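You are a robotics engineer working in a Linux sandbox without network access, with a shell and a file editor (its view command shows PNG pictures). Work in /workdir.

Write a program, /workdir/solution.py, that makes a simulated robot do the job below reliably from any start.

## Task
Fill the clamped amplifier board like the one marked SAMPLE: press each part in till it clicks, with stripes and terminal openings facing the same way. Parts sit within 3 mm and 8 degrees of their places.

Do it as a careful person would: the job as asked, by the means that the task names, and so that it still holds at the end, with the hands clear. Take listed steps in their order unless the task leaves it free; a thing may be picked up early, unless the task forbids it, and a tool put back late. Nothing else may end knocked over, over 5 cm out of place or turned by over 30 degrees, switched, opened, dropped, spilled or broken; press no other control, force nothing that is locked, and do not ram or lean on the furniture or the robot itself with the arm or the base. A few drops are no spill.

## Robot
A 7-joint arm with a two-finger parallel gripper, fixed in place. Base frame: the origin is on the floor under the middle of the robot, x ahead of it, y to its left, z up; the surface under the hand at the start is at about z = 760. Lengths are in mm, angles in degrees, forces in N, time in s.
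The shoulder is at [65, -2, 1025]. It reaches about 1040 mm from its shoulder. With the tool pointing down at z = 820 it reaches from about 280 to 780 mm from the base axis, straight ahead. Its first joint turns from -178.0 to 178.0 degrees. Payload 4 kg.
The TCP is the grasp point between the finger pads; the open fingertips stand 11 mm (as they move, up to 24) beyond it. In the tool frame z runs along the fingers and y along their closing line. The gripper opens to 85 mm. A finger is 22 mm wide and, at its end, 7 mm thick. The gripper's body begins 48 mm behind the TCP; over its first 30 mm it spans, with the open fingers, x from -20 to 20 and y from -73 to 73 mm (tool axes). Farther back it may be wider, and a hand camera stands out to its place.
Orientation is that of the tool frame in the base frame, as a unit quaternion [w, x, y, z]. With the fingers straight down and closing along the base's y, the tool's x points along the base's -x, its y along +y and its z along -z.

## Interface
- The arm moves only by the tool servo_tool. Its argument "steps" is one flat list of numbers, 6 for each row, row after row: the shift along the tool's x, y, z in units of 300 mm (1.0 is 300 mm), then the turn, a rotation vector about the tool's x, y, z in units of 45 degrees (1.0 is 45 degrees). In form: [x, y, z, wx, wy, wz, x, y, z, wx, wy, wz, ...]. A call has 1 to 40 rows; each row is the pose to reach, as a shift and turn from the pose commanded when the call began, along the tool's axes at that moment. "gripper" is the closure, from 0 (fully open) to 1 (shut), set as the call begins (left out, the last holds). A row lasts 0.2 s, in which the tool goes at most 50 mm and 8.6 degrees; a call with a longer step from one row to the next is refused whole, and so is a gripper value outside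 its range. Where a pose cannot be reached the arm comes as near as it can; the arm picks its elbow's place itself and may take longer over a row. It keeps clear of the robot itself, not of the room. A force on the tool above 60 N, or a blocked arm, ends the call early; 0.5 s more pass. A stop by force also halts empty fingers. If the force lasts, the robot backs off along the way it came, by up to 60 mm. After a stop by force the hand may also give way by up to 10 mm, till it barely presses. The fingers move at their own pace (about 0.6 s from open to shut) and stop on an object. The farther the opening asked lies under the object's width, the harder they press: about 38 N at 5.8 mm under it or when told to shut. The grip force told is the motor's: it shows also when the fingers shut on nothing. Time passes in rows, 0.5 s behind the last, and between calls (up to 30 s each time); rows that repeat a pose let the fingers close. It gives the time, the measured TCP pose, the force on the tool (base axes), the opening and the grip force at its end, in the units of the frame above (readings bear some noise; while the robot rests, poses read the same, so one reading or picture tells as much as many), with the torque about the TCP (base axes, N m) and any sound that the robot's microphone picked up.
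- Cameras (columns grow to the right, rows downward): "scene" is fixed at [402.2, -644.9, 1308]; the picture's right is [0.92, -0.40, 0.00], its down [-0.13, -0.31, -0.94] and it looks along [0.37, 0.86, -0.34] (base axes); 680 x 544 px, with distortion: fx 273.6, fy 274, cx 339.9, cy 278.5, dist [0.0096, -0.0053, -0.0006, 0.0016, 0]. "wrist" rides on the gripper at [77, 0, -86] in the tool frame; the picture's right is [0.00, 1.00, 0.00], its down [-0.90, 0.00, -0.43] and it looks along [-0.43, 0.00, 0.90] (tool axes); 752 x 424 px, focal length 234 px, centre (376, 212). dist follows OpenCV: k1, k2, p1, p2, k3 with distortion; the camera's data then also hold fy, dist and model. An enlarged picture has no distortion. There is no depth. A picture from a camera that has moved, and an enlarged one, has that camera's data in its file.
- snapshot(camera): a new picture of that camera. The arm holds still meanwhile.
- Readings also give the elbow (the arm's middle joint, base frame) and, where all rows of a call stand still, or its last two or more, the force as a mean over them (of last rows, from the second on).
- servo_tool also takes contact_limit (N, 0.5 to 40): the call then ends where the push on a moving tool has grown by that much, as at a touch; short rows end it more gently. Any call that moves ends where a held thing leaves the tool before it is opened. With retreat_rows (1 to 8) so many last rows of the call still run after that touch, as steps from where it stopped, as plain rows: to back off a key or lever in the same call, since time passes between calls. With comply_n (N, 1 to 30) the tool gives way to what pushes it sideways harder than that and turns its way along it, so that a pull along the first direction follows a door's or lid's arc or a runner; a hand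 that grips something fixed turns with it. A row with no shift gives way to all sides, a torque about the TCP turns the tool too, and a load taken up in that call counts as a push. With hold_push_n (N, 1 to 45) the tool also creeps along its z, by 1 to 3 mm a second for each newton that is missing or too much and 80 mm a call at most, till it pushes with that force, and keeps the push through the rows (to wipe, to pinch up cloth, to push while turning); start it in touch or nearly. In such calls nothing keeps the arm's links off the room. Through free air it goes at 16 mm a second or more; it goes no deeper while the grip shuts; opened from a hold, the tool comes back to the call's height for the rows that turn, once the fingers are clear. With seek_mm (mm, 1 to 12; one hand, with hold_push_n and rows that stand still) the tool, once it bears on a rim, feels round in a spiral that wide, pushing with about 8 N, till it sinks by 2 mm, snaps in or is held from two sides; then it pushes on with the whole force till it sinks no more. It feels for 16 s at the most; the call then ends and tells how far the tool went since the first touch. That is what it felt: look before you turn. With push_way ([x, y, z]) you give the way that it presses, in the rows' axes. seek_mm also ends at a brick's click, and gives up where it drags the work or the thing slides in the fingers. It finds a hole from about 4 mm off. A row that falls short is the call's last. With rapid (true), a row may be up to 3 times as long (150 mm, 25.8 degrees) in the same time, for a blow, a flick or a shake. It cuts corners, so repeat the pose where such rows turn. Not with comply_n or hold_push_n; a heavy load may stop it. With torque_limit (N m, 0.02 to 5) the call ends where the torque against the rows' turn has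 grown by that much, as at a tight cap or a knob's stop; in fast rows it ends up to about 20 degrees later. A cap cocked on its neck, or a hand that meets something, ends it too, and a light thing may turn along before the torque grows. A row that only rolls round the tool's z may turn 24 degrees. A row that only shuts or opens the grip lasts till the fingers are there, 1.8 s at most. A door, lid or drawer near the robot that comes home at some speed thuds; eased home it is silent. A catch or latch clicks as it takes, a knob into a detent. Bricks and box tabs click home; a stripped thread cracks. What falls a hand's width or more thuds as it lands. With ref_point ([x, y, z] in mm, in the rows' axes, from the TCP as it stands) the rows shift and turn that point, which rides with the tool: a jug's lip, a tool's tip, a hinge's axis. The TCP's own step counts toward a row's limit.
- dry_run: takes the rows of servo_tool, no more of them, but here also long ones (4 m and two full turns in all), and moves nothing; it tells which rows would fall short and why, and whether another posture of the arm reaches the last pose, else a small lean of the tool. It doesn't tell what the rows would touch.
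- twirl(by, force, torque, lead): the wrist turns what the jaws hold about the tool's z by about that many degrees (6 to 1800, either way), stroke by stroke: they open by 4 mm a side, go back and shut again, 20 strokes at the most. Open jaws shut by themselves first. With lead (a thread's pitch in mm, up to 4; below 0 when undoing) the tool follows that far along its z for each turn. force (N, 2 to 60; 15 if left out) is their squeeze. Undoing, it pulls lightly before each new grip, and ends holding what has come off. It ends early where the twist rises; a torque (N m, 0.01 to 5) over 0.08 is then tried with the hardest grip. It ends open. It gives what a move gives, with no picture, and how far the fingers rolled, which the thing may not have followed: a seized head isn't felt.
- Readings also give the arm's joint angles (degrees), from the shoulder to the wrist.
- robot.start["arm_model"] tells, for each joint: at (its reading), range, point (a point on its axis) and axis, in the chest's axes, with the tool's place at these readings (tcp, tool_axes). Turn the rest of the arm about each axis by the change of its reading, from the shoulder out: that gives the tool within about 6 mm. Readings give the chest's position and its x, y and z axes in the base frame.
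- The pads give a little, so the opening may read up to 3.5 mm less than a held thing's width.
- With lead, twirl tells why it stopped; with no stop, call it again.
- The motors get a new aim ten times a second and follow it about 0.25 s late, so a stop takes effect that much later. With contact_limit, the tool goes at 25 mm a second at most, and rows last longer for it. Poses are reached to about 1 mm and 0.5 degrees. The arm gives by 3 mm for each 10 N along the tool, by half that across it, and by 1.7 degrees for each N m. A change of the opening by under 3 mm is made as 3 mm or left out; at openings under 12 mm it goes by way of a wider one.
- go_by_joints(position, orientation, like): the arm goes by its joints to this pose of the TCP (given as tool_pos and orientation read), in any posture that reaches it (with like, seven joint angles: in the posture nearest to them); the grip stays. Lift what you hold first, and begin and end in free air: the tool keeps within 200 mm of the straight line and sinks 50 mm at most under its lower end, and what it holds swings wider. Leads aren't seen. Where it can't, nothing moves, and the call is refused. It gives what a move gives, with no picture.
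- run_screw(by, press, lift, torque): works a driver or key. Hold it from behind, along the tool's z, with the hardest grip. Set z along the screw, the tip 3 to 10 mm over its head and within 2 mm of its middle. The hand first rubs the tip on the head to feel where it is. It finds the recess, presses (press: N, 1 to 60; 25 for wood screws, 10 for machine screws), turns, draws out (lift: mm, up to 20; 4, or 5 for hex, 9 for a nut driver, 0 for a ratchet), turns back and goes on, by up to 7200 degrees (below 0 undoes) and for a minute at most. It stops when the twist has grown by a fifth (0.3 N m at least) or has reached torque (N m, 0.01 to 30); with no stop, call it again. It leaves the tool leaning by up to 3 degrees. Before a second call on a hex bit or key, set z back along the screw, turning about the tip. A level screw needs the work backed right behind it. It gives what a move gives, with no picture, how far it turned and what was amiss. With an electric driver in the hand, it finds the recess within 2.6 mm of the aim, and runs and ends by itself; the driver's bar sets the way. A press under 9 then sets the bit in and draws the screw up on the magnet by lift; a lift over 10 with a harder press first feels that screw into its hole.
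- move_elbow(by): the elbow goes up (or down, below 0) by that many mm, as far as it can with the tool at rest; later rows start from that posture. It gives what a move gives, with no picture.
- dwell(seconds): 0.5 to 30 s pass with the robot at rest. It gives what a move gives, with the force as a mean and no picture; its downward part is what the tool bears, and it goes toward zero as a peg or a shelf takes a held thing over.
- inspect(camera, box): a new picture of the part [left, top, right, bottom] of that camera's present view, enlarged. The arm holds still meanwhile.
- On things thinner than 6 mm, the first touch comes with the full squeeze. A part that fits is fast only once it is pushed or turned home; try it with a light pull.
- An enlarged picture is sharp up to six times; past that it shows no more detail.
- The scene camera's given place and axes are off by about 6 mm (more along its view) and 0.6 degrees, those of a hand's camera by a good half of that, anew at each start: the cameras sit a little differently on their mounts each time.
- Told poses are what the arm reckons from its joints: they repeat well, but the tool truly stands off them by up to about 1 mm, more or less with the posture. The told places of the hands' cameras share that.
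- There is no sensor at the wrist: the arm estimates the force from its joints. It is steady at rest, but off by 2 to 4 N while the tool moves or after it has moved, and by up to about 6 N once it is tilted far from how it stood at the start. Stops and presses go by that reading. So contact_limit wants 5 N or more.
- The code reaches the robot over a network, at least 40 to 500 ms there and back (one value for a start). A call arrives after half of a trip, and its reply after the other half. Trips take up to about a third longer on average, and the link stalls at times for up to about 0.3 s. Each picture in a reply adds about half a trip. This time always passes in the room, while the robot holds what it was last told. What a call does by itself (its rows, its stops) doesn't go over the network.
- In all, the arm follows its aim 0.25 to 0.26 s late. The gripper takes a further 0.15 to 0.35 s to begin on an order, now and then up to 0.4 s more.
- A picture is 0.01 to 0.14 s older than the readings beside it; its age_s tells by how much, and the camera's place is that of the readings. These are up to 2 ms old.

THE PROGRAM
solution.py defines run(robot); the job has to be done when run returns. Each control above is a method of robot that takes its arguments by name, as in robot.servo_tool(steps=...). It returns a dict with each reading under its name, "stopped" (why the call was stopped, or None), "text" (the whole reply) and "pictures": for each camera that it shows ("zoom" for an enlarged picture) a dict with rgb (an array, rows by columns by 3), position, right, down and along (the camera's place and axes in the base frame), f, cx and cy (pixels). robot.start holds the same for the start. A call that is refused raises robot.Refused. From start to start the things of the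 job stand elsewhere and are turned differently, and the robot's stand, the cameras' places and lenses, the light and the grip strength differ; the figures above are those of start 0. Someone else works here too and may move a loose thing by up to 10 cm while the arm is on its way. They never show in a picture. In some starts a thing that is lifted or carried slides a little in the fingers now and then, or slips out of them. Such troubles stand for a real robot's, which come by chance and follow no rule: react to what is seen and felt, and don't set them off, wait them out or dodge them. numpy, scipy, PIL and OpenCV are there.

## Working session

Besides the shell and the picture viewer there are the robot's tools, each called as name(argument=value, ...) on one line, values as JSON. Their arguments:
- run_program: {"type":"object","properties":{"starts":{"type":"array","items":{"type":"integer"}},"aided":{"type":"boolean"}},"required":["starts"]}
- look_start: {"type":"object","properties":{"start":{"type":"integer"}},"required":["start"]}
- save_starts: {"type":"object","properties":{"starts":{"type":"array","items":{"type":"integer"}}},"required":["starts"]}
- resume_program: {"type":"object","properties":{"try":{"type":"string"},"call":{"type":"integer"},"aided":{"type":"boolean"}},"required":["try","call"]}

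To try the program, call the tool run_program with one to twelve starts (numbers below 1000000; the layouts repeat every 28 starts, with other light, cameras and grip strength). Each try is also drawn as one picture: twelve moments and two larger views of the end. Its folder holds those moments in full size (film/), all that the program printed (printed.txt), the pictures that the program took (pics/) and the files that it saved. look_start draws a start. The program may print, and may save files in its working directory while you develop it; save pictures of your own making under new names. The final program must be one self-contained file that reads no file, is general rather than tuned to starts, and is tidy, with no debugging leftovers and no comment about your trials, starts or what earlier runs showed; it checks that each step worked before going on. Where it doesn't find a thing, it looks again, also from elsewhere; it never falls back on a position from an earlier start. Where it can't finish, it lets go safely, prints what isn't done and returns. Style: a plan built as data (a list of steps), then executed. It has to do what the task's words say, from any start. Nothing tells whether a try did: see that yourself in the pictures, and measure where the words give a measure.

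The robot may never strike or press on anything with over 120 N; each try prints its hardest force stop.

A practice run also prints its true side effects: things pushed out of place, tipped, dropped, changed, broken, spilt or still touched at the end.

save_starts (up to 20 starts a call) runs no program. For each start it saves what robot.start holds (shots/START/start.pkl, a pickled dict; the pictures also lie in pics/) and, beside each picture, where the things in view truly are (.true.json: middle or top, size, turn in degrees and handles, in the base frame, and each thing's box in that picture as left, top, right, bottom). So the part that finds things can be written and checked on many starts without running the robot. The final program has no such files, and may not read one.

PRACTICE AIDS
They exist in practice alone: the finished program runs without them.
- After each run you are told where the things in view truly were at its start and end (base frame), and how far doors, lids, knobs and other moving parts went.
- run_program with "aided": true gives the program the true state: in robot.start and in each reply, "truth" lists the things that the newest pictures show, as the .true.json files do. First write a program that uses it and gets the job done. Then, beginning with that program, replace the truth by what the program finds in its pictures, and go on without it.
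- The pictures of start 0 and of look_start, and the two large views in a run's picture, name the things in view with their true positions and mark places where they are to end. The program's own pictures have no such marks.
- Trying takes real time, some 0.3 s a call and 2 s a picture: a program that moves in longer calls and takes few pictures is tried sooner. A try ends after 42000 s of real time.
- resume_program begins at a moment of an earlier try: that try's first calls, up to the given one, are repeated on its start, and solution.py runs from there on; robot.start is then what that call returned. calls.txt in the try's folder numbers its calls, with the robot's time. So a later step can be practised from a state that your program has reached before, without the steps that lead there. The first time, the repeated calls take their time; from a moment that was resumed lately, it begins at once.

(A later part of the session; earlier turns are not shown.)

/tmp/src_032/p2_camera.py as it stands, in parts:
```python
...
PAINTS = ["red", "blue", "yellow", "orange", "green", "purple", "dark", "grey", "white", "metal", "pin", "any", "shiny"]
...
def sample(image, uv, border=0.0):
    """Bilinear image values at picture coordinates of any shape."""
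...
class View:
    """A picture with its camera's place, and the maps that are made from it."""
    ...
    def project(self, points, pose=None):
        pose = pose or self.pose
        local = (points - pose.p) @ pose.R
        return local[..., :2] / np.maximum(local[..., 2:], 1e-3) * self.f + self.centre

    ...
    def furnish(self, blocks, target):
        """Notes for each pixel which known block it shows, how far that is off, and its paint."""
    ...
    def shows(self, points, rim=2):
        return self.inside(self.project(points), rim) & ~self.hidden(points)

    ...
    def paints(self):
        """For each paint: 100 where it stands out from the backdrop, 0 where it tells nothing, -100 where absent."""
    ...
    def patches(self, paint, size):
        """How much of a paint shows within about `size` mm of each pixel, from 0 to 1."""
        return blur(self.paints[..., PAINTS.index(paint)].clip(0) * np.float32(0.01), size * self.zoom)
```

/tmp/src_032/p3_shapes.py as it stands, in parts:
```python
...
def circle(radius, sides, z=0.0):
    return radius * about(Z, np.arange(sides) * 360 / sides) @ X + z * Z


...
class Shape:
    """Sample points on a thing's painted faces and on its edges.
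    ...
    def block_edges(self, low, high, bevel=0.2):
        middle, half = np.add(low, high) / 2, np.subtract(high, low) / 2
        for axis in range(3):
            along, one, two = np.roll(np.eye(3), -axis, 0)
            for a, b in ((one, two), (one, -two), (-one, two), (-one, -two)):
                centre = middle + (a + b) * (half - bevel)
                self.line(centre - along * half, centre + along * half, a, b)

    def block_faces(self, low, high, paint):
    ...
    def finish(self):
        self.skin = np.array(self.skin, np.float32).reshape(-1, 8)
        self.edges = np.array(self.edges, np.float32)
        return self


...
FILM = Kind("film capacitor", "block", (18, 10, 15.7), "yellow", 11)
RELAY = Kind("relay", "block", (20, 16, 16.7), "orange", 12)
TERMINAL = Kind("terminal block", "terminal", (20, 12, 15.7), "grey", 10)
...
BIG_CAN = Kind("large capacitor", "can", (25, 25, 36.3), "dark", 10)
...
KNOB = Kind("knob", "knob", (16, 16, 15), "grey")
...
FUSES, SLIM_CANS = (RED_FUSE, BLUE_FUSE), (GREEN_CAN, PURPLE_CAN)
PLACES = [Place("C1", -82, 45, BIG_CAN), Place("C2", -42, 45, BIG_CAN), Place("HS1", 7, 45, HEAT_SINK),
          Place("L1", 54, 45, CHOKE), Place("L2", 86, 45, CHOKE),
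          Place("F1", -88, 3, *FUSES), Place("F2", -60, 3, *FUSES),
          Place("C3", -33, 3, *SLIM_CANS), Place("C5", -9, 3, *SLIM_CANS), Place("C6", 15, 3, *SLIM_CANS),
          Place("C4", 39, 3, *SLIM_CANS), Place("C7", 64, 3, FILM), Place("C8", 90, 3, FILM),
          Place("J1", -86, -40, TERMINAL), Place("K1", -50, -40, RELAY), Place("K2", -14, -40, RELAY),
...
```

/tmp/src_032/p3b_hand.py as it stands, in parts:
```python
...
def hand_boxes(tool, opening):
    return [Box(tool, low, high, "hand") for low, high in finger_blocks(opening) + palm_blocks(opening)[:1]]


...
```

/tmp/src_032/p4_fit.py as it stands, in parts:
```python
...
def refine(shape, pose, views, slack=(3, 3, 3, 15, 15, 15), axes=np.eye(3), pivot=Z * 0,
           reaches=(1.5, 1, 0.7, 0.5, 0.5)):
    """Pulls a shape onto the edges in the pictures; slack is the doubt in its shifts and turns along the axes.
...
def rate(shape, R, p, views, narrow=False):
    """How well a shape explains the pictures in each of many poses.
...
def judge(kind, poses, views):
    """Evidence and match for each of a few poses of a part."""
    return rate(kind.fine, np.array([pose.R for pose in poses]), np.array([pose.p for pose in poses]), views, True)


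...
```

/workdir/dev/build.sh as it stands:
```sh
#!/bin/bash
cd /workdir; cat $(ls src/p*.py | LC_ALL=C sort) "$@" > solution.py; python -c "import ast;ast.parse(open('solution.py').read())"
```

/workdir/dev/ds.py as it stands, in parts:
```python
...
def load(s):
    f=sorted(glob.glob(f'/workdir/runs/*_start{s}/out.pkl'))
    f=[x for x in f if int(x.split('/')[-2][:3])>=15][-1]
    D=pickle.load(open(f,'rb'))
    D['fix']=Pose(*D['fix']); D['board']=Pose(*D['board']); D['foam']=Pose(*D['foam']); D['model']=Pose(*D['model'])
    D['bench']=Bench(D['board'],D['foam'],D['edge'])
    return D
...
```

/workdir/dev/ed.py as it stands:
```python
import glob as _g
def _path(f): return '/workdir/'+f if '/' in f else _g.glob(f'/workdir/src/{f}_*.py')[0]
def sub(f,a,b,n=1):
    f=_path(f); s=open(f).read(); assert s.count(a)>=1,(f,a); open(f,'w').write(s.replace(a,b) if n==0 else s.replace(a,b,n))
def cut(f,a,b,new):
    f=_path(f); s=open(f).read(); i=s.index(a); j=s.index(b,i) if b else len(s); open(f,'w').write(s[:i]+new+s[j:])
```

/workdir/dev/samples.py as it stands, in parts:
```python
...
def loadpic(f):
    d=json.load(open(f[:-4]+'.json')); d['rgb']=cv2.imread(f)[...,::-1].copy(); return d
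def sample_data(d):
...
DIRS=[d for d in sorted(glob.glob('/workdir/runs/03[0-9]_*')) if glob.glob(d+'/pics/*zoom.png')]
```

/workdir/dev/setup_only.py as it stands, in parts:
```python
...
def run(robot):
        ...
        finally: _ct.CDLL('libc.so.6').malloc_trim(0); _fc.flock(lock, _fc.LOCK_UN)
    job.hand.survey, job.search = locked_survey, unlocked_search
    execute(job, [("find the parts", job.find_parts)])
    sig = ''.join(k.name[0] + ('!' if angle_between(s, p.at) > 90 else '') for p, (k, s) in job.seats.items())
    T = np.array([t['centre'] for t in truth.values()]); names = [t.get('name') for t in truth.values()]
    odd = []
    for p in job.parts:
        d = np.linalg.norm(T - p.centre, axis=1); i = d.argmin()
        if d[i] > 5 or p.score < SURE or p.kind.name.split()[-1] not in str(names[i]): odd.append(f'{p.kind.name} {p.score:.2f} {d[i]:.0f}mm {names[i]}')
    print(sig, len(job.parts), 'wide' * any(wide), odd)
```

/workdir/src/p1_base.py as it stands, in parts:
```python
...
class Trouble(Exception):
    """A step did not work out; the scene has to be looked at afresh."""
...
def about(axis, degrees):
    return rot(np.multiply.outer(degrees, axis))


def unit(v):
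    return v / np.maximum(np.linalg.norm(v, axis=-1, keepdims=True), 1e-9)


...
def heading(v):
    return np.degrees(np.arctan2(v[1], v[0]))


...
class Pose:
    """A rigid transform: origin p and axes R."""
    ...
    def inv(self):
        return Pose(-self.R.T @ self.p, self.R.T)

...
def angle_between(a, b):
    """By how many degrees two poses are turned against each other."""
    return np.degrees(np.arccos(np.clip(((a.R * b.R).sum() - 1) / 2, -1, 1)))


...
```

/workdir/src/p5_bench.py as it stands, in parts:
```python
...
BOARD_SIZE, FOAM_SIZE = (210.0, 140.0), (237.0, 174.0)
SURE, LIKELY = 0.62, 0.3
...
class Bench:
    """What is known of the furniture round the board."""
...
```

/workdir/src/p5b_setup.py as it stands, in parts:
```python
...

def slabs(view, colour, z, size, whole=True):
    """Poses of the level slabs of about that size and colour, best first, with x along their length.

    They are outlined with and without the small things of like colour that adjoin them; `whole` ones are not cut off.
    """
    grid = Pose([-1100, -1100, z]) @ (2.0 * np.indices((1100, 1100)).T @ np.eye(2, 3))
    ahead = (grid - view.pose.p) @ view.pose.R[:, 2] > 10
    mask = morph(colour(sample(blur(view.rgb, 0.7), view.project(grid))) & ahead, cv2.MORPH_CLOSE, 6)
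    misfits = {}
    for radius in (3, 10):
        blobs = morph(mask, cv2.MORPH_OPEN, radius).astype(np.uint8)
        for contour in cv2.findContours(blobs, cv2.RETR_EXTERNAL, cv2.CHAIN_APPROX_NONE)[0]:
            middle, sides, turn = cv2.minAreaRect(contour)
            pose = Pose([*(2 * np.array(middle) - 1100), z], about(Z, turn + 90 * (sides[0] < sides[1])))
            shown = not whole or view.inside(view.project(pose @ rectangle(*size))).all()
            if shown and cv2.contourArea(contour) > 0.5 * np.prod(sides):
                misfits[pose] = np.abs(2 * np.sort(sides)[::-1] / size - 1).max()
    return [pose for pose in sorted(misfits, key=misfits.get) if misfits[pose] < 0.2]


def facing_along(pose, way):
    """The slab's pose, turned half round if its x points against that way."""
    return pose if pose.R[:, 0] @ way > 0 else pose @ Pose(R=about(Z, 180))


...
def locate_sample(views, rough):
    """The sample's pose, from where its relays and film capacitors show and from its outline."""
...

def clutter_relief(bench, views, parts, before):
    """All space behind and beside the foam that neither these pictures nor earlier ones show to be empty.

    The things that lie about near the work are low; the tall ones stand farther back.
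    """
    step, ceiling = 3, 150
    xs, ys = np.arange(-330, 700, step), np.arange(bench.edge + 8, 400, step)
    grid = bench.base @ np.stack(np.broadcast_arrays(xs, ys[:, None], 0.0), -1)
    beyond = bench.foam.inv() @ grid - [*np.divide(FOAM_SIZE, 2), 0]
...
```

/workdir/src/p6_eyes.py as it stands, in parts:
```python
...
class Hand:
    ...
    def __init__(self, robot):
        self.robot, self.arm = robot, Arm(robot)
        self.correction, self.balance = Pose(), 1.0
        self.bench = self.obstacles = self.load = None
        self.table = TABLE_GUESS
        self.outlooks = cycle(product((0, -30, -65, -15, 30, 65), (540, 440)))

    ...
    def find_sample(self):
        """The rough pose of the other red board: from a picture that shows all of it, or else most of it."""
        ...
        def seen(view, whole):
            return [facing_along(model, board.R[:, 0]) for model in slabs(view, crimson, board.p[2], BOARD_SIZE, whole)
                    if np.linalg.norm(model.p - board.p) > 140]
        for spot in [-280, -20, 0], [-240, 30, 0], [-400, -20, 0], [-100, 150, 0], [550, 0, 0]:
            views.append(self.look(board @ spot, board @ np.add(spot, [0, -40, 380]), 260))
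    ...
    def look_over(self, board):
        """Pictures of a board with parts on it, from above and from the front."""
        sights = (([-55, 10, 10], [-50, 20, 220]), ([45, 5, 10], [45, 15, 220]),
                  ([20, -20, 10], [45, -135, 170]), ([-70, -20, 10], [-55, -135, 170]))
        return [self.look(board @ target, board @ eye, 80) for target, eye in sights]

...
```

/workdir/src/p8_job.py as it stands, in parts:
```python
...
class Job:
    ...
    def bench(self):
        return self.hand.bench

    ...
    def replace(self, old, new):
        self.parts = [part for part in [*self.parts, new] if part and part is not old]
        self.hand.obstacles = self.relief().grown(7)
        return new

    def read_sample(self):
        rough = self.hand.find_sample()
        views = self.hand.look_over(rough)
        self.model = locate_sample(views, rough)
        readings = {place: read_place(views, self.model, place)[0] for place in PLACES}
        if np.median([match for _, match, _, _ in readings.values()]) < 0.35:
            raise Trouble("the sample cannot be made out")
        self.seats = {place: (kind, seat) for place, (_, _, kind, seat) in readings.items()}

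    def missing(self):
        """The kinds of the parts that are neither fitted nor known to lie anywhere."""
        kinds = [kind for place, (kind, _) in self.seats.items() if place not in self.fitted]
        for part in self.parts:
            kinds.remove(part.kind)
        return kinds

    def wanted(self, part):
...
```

View /tmp/g.jpg

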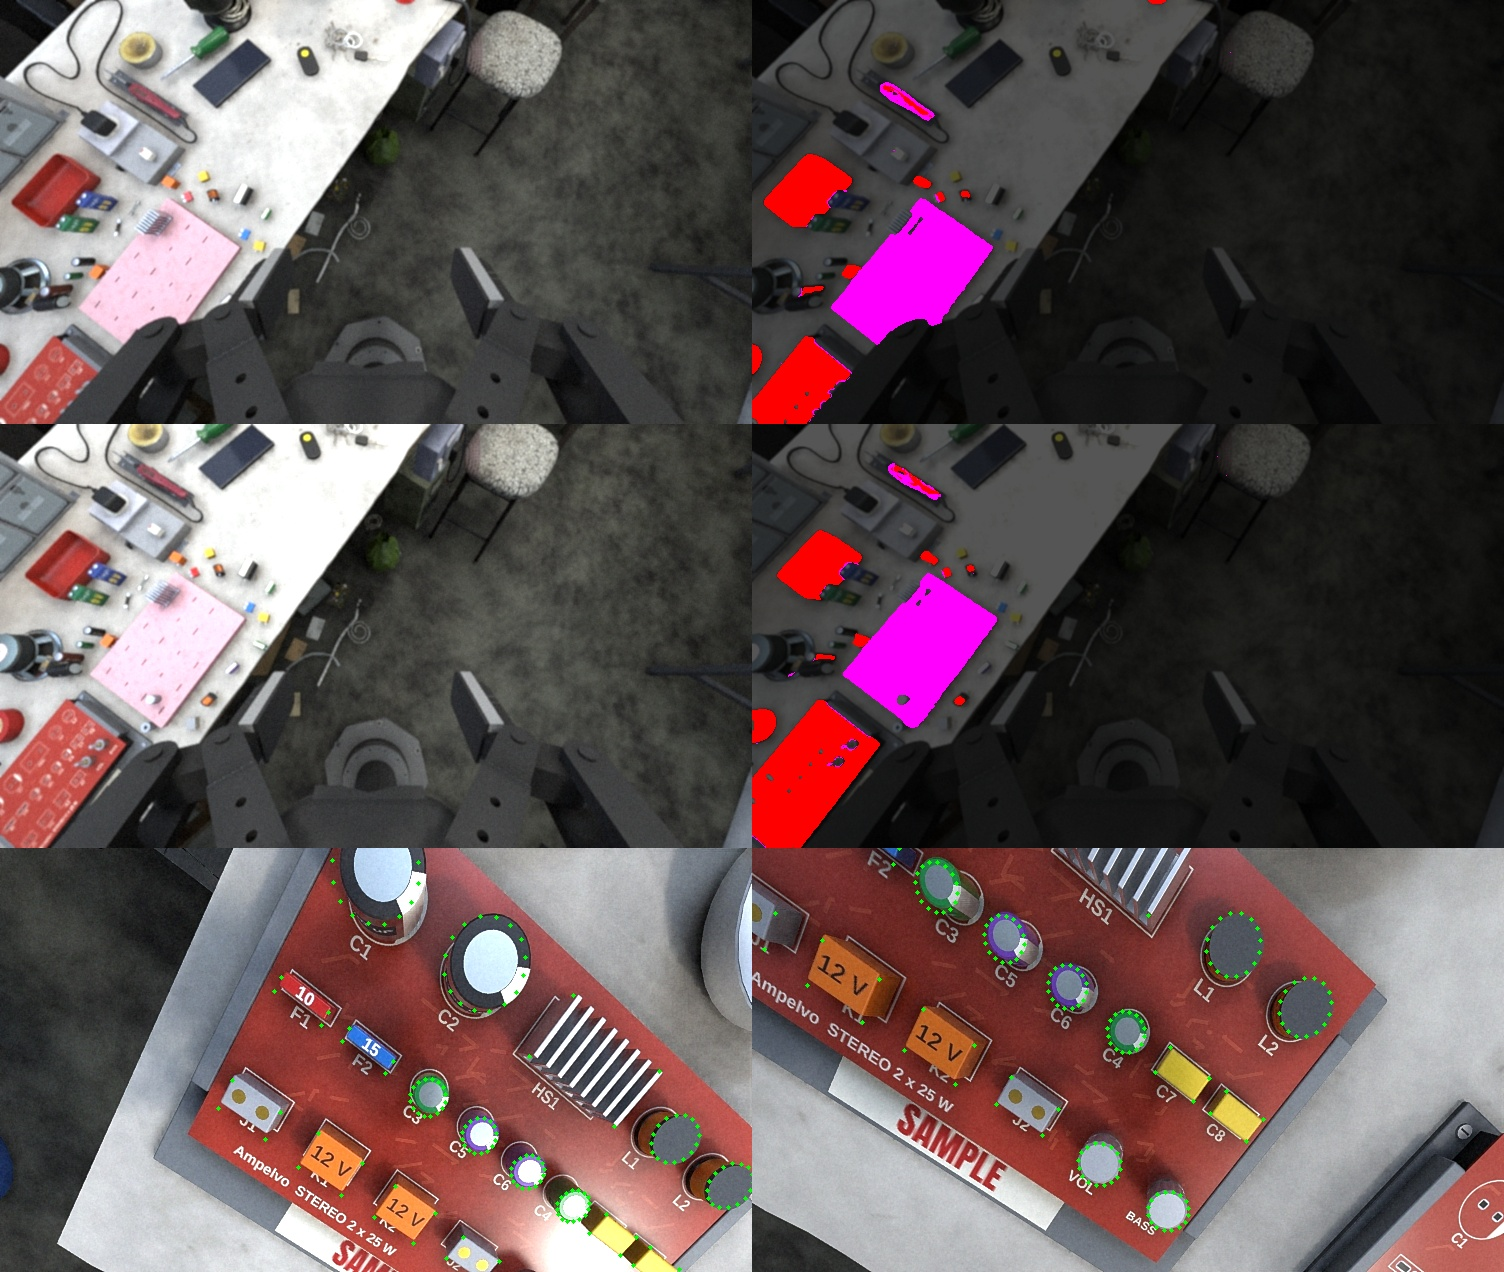

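```bash
cd /workdir; sed -n '/^class Shape/,/def face/p' src/p3_shapes.py | head -40; grep -n "def finish" -A8 src/p3_shapes.py; sed -n '/^def refine/,/^def rate/p' src/p4_fit.py; sed -n '/^class Place/,/^PLACES/p' src/p3_shapes.py; grep -n "read_place\|locate_sample" src/*.py
```

```text
class Shape:
    """Sample points on a thing's painted faces and on its edges.

    skin rows: point, normal, area, paint.
    edge rows: point, tangent, both faces' normals, type, weight, and a gate with its limit: the sample is hidden
    by the thing itself unless the cosine between gate and line of sight exceeds the limit. An edge of the type
    OUTLINE shows only against the background; GRAIN stands for a texture and tells a direction, not a place.
    """

    def __init__(self, pitch):
        self.pitch, self.skin, self.edges = pitch, [], []

    def dot(self, point, normal, area, paint):
        name = paint(point, normal) if callable(paint) else paint
        self.skin.append([*point, *normal, area, PAINTS.index(name)])

    def line(self, a, b, normal, other, kind=SHARP, weight=1.0, gate=Z, limit=-2.0):
        a, b = np.array(a, float), np.array(b, float)
        length = np.linalg.norm(b - a)
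        steps = spread(length, self.pitch)
        for t in steps:
            self.edges.append([*(a + t * (b - a)), *((b - a) / length), *normal, *other, kind,
                               weight * length / len(steps), *gate, limit])

    def mark(self, corners, normal, weight=1.0):
        """The border of a mark on a flat face."""
        for a, b in zip(corners, np.roll(corners, -1, 0)):
            self.line(a, b, normal, normal, weight=weight)

    def block_edges(self, low, high, bevel=0.2):
        middle, half = np.add(low, high) / 2, np.subtract(high, low) / 2
        for axis in range(3):
            along, one, two = np.roll(np.eye(3), -axis, 0)
            for a, b in ((one, two), (one, -two), (-one, two), (-one, -two)):
                centre = middle + (a + b) * (half - bevel)
                self.line(centre - along * half, centre + along * half, a, b)

    def block_faces(self, low, high, paint):
        middle, size = np.add(low, high) / 2, np.subtract(high, low)
        for axis in range(3):
136:    def finish(self):
137-        self.skin = np.array(self.skin, np.float32).reshape(-1, 8)
138-        self.edges = np.array(self.edges, np.float32)
139-        return self
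140-
141-
142-class Kind:
143-    """A kind of part. Its frame: origin under the body's middle, z up, x along its row of pins."""
144-
def refine(shape, pose, views, slack=(3, 3, 3, 15, 15, 15), axes=np.eye(3), pivot=Z * 0,
           reaches=(1.5, 1, 0.7, 0.5, 0.5)):
    """Pulls a shape onto the edges in the pictures; slack is the doubt in its shifts and turns along the axes.

    Returns the pose and the share of its edges that were found.
    """
    start, stiffness, share = pose, np.kron(np.eye(2), axes.T) / np.array(slack, float)[:, None], 0.0
    for reach in reaches:
        centre = pose @ pivot
        rows = [stiffness]
        sides = [stiffness @ np.r_[start @ pivot - centre, rotvec(start.R @ pose.R.T)]]
        found = total = 1e-6
        for view in views:
            points, normal, offset, weight, strength = edge_offsets(view, shape.edges, pose, reach)
            base = view.project(points)
            slopes = np.stack([((view.project(points + 0.1 * axis) - base) * normal).sum(1) for axis in np.eye(3)], 1)
            slopes /= 0.1 * view.scale(pose.p)
            trust = strength / (1 + (offset / (0.4 * reach)) ** 2)
            root = np.sqrt(weight * trust / 4) / (0.4 * reach)
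            rows.append(root[:, None] * np.hstack([slopes, np.radians(np.cross(points - centre, slopes))]))
            sides.append(root * offset)
            found += (weight * strength * np.exp(-(offset / 0.6) ** 2)).sum()
            total += weight.sum()
        step = np.linalg.lstsq(np.vstack(rows), np.concatenate(sides), rcond=None)[0]
        pose, share = Pose(centre, pose.R).nudged(step) @ Pose(-pivot), found / total * (total > 1)
    return pose, share


def align(views, part):
    """Shifts each camera by the little that makes its picture agree with the others about the part."""
    shape, grid = part.kind.fine, 0.5 * (np.indices((9, 9)).reshape(2, -1).T - 4) @ np.eye(2, 3)
    for view in views:
        sight = rot(shortest_turn(Z, view.pose.p - part.centre))
        shifts = grid @ sight.T
        evidence = rate(shape, np.tile(part.pose.R, (len(grid), 1, 1)), part.pose.p + shifts, [view], True)[0]
        start = part.pose.shifted(shifts[(evidence - 0.015 * np.abs(evidence) * (grid ** 2).sum(1)).argmax()])
        pose = refine(shape, start, [view], (0.5, 0.5, 0.01, 0.01, 0.01, 0.01), sight, reaches=(0.7, 0.5))[0]
        view.pose = view.pose.shifted(part.pose.p - pose.p)


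def rate(shape, R, p, views, narrow=False):
class Place:
    """A place on the board's drawing, and the kinds of parts that fit its holes."""

    def __init__(self, name, x, y, *kinds):
        self.name, self.at, self.kinds = name, Pose([x, y, KNOB_SEAT if KNOB in kinds else 0]), kinds


KNOB_SEAT = 13.0
FUSES, SLIM_CANS = (RED_FUSE, BLUE_FUSE), (GREEN_CAN, PURPLE_CAN)
PLACES = [Place("C1", -82, 45, BIG_CAN), Place("C2", -42, 45, BIG_CAN), Place("HS1", 7, 45, HEAT_SINK),
src/p5b_setup.py:145:def locate_sample(views, rough):
src/p5b_setup.py:161:def read_place(views, frame, place):
src/p8_job.py:269:        self.model = locate_sample(views, rough)
src/p8_job.py:270:        readings = {place: read_place(views, self.model, place)[0] for place in PLACES}
src/p8_job.py:491:            options = read_place(views, self.bench.board, place)
```

```bash
cd /workdir; python - <<'E'
exec(open('dev/ed.py').read())
cut('p5b','def locate_sample','def clutter_relief','''def locate_sample(views, rough):
    """The sample's pose, from where its relays and film capacitors show and from the edges of all its boxes."""
    marks = [(place.at, kind) for place in PLACES for kind in place.kinds if kind in (RELAY, FILM)]
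    turns = np.add.outer((0, 180), np.arange(-24, 25, 2)).ravel()
    shifts = (np.indices((41, 41)).reshape(2, -1).T * 2.0 - 40) @ np.eye(2, 3)
    votes = 0
    for view, (at, kind) in product(views, marks):
        points = rough @ (shifts[:, None] + about(Z, turns) @ (at.p + kind.height * Z))
        votes = votes + sample(view.patches(kind.paint, 4), view.project(points))
    shift, turn = np.unravel_index(votes.argmax(), votes.shape)
    pose, boxes = rough @ Pose(shifts[shift], about(Z, turns[turn])), Shape(2.0)
    for place in PLACES:
        kind = place.kinds[0]
        if kind in (*FUSES, RELAY, FILM, TERMINAL):
            boxes.block_edges(place.at @ kind.low, place.at @ kind.high)
    boxes.finish()
    starts = [pose @ Pose(aside, about(Z, twist)) for aside, twist in product((0 * Z, *circle(3, 4)), (-2, 0, 2))]
    fits = [refine(boxes, start, views, (4, 4, 0.01, 0.01, 0.01, 3), reaches=(3, 2, 1.5, 1, 0.7)) for start in starts]
    return max(fits, key=lambda fit: fit[1])[0]


def facing(kind, pose, views):
    """From -1 to 1: how plainly a part's stripe or openings show where the pose has them, and not opposite."""
    if not kind.keyed:
        return 0.0
    paint = PAINTS.index("dark" if kind is TERMINAL else "white")
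    marks, agreed, seen = kind.fine.skin[kind.fine.skin[:, 7] == paint], 0.0, 10.0
    for view, (sign, turn) in product(views, ((1, 0), (-1, 180))):
        turned = pose @ Pose(R=about(Z, turn))
        points, normals = turned @ marks[:, :3], marks[:, 3:6] @ turned.R.T
        weights = np.maximum((unit(view.pose.p - points) * normals).sum(1) - 0.2, 0) * view.shows(points)
        painted = sample(np.float32(view.paints[..., paint]), view.project(points))
        agreed += sign * weights @ np.minimum(painted / 50 + 1, 1)
        seen += weights.sum()
    return agreed / seen


def read_place(views, frame, place):
    """Evidence, match, kind and seat for each way in which a place of a board may be filled, likeliest first."""
    options = []
    for kind, turn in product(place.kinds, (0, 180) if place.kinds[0].keyed else (0,)):
        seat = place.at @ Pose(R=about(Z, turn))
        pose = refine(kind.fine, frame @ seat, views, (1.5, 1.5, 1, 0.01, 0.01, 0.01))[0]
        evidence, match = judge(kind, [pose], views)
        options.append((evidence[0] + 20 * facing(kind, pose, views), match[0], kind, seat))
    return sorted(options, key=lambda option: -option[0])


''')
sub('p5b','def slabs(view, colour, z, size, whole=True):','def slabs(view, colour, z, size, whole=True, trims=(3, 10)):')
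sub('p5b','''    They are outlined with and without the small things of like colour that adjoin them; `whole` ones are not cut off.
''','''    Trimming an outline by a wide radius rids it of adjoining things of like colour. `Whole` slabs are not cut off.
''')
sub('p5b','for radius in (3, 10):','for radius in trims:')
sub('p6','''            return [facing_along(model, board.R[:, 0]) for model in slabs(view, crimson, board.p[2], BOARD_SIZE, whole)
                    if np.linalg.norm(model.p - board.p) > 140]
''','''            models = slabs(view, crimson, board.p[2], BOARD_SIZE, whole, trims=(3,))
            return [facing_along(model, board.R[:, 0]) for model in models if np.linalg.norm(model.p - board.p) > 140]
''')
sub('p6','(0, -30, -65, -15, 30, 65)','(0, 30, 65, 15, -30, -65)')
cut('p8','    def read_sample(self):','    def missing(self):','''    def read_sample(self):
        """Reads what sits in each place of the sample and how it faces; while in doubt, it takes more pictures."""
        self.model, views = self.hand.find_sample(), []
        for turn in (0, 12, -12):
            views += self.hand.look_over(self.model @ Pose(R=about(Z, turn)))
            self.model = locate_sample(views, self.model)
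            readings = [read_place(views, self.model, place) for place in PLACES]
            matches = [options[0][1] for options in readings]
            lead = min(options[0][0] - options[1][0] for options in readings if len(options) > 1)
            if np.median(matches) > 0.52 and min(matches) > 0.18 and lead > 12:
                break
        if np.median(matches) < 0.4:
            raise Trouble("the sample cannot be made out")
        self.seats = {place: options[0][2:] for place, options in zip(PLACES, readings)}

''')
E
cat > /tmp/t7.py <<'E'
exec(open('/workdir/dev/samples.py').read())
rng=np.random.default_rng(0); out=[]
for d in DIRS:
    board,high,close=sample_data(d); t=time.time()
    R=[facing_along(m,board.R[:,0]) for v in high for m in slabs(v,crimson,board.p[2],BOARD_SIZE,False,(3,)) if np.linalg.norm(m.p-board.p)>140]
    rough=R[-1]; model=locate_sample(close,rough); t=time.time()-t
    bad=locate_sample(close,rough@Pose([*rng.uniform(-15,15,2),0],about(Z,rng.uniform(-18,18)))); e=model.inv()@bad
    rd={p:read_place(close,model,p) for p in PLACES}; M=np.array([o[0][1] for o in rd.values()])
    leads=[o[0][0]-o[1][0] for p,o in rd.items() if len(o)>1]
    sig=''.join(o[0][2].name[0]+'!'*int(angle_between(o[0][3],p.at)>90) for p,o in rd.items())
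    out.append([np.median(M),M.min(),*leads,np.linalg.norm(e.p),abs(heading(e.R[:,0])),t])
    if sig!='llhccrbgppgfftrrtkk' or np.median(M)<.56 or M.min()<.2 or min(leads)<14 or np.linalg.norm(e.p)>.5: print(os.path.basename(d),sig,np.round(out[-1],2).tolist(),flush=True)
np.set_printoptions(precision=2); print(len(out)); print(np.min(out,0)); print(np.median(out,0)); print(np.max(out,0))
E
time python /tmp/t7.py
```

```text
031_start18 llhccrbgppgfftrrtkk [0.5, 0.33, 18.96, 31.44, 23.24, 20.52, 20.64, 25.4, 29.17, 28.9, 27.31, 40.1, 1.38, 0.03, 1.5]
032_start112 llhccrbgppgfftrrtkk [0.63, 0.32, 50.77, 53.16, 22.61, 20.33, 19.14, 28.1, 28.71, 25.79, 25.29, 37.02, 2.52, 0.11, 1.57]
037_start9000 llhccrbgppgfft!rrtkk [0.36, 0.0, 2.19, 11.94, 22.4, 9.04, 11.77, 19.47, 27.09, 24.33, 5.77, 27.76, 1.97, 1.32, 1.45]
039_start206 llhccrbgppgfftrrtkk [0.64, 0.38, 53.45, 44.41, 23.08, 16.37, 18.12, 24.73, 31.67, 27.46, 28.76, 39.47, 2.45, 0.09, 1.56]
46
[ 0.36  0.    2.19 11.94 20.78  9.04 11.77 18.69 18.38 15.55  5.77 24.17  0.01  0.    1.26]
[ 0.64  0.38 52.72 57.29 22.82 20.41 20.07 27.71 31.62 25.81 27.17 35.76  0.07  0.03  1.5 ]
[ 0.72  0.48 83.41 99.48 42.82 39.87 34.21 34.59 35.36 32.4  36.8  40.36  2.52  1.32  1.94]
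real	2m58.697s
user	2m55.141s
sys	0m5.353s
```

```bash
cd /workdir; python - <<'E'
exec(open('dev/ed.py').read())
cut('p5b','def locate_sample','def facing','''def locate_sample(views, rough):
    """The sample's pose, from where its relays and film capacitors show, and then from all its box-shaped parts."""
    def square(reach, step):
        return np.array(list(product(np.arange(-reach, reach + step / 2, step), repeat=2))) @ np.eye(2, 3)
    shifts, turns = square(40, 2), np.add.outer((0, 180), np.arange(-24, 25, 2)).ravel()
    boxes, votes = Shape(3.0), 0
    for place in PLACES:
        kind = place.kinds[0]
        if kind in (*FUSES, RELAY, FILM, TERMINAL):
            boxes.block_edges(place.at @ kind.low, place.at @ kind.high)
        if kind in (RELAY, FILM):
            boxes.block_faces(place.at @ kind.low, place.at @ kind.high, kind.paint)
            tops = rough @ (shifts[:, None] + about(Z, turns) @ (place.at.p + kind.height * Z))
            votes = votes + sum(sample(view.patches(kind.paint, 4), view.project(tops)) for view in views)
    shift, turn = np.unravel_index(votes.argmax(), votes.shape)
    pose = rough @ Pose(shifts[shift], about(Z, turns[turn]))
    near = [pose @ Pose(aside, R) for aside, R in product(square(7, 1), about(Z, np.arange(-5, 5.1, 0.5)))]
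    evidence = rate(boxes.finish(), np.array([one.R for one in near]), np.array([one.p for one in near]), views)[0]
    return refine(boxes, near[evidence.argmax()], views, (1, 1, 0.01, 0.01, 0.01, 1))[0]


''')
E
sed -n '/^def rate/,/way = /p' src/p4_fit.py; time python /tmp/t7.py
```

```text
def rate(shape, R, p, views, narrow=False):
    """How well a shape explains the pictures in each of many poses.

    Returns the evidence, for comparing these poses, and the match, which is near 1 for a true find.
    """
    skin, edges = shape.skin, shape.edges
    R, paint = R.astype(np.float32), skin[:, 7].astype(int)
    sums = np.zeros((6, len(R)))
    for view in views:
        axes = view.pose.R.T.astype(np.float32) @ R
        origin = ((p - view.pose.p) @ view.pose.R).astype(np.float32)
        way = -unit(((origin + axes @ skin[:, :3].mean(0))[:, None] @ axes)[:, 0])
46
[ 0.58  0.22 36.75 41.65 20.79 16.24 14.17 18.71 18.4  15.54 21.73 23.39  0.    0.    1.95]
[ 0.64  0.38 53.12 58.55 22.82 20.41 20.12 28.06 31.7  26.03 26.99 36.2   0.04  0.01  2.26]
[ 0.72  0.48 83.78 99.04 42.78 39.88 34.21 34.6  35.34 32.39 36.9  40.36  0.26  0.15  2.83]
real	3m45.329s
user	5m7.948s
sys	0m7.641s
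```

```bash
cd /workdir; cat > /tmp/t8.py <<'E'
exec(open('/workdir/dev/samples.py').read())
for d in [d for d in DIRS if ('037' in d or '038' in d or '035' in d) and '8017' not in d]:
    sample_data(d); corr,bal,board,foam=pickle.load(open(f'/tmp/sd_{os.path.basename(d)}.pkl','rb')); bench=Bench(board,foam,-160)
    fs=sorted(glob.glob(d+'/pics/*_zoom.png'),key=lambda f:int(os.path.basename(f).split('_')[0]))[-4:]
    vs=[View(loadpic(f),corr,bal) for f in fs]; vs=[v.furnish(bench.blocks+bench.pots+hand_boxes(v.tool,85),board.p) for v in vs]
    rd={p:read_place(vs,board,p) for p in PLACES}; M=np.array([o[0][1] for o in rd.values()])
    print(os.path.basename(d),''.join(o[0][2].name[0]+'!'*int(angle_between(o[0][3],p.at)>90) for p,o in rd.items()),round(M.min(),2),round(min(o[0][0]-o[1][0] for o in rd.values() if len(o)>1)))
E
python /tmp/t8.py; python - <<'E'
import re
s=open('/workdir/dev/setup_only.py').read()
s=s.replace("if d[i] > 5 or p.score < SURE or p.kind.name.split()[-1] not in str(names[i]): odd","if p.score < SURE or (p.kind not in (KNOB, BIG_CAN) and (d[i] > 5 or p.kind.name.split()[-1] not in str(names[i]))): odd")
open('/workdir/dev/setup_only.py','w').write(s)
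E
dev/build.sh dev/setup_only.py; awk 'length>120' src/*.py
```

```text
035_start5042 llhccrbgppgfftrrtkk 0.35 13
035_start6027 llhccrbgppgfftrrtkk 0.31 13
035_start7008 llhccrbgppgfftrrtkk 0.37 13
037_start13015 llhccrbgppgfftrrtkk 0.38 14
037_start14021 llhccrbgppgfftrrtkk 0.36 14
037_start15033 llhccrbgppgfftrrtkk 0.39 15
037_start9000 llhccrbgppgfftrrtkk 0.28 13
038_start16026 llhccrbgppgfftrrtkk 0.35 15
038_start17016 llhccrbgppgfftrrtkk 0.34 13
038_start19023 llhccrbgppgfftrrtkk 0.38 15
```

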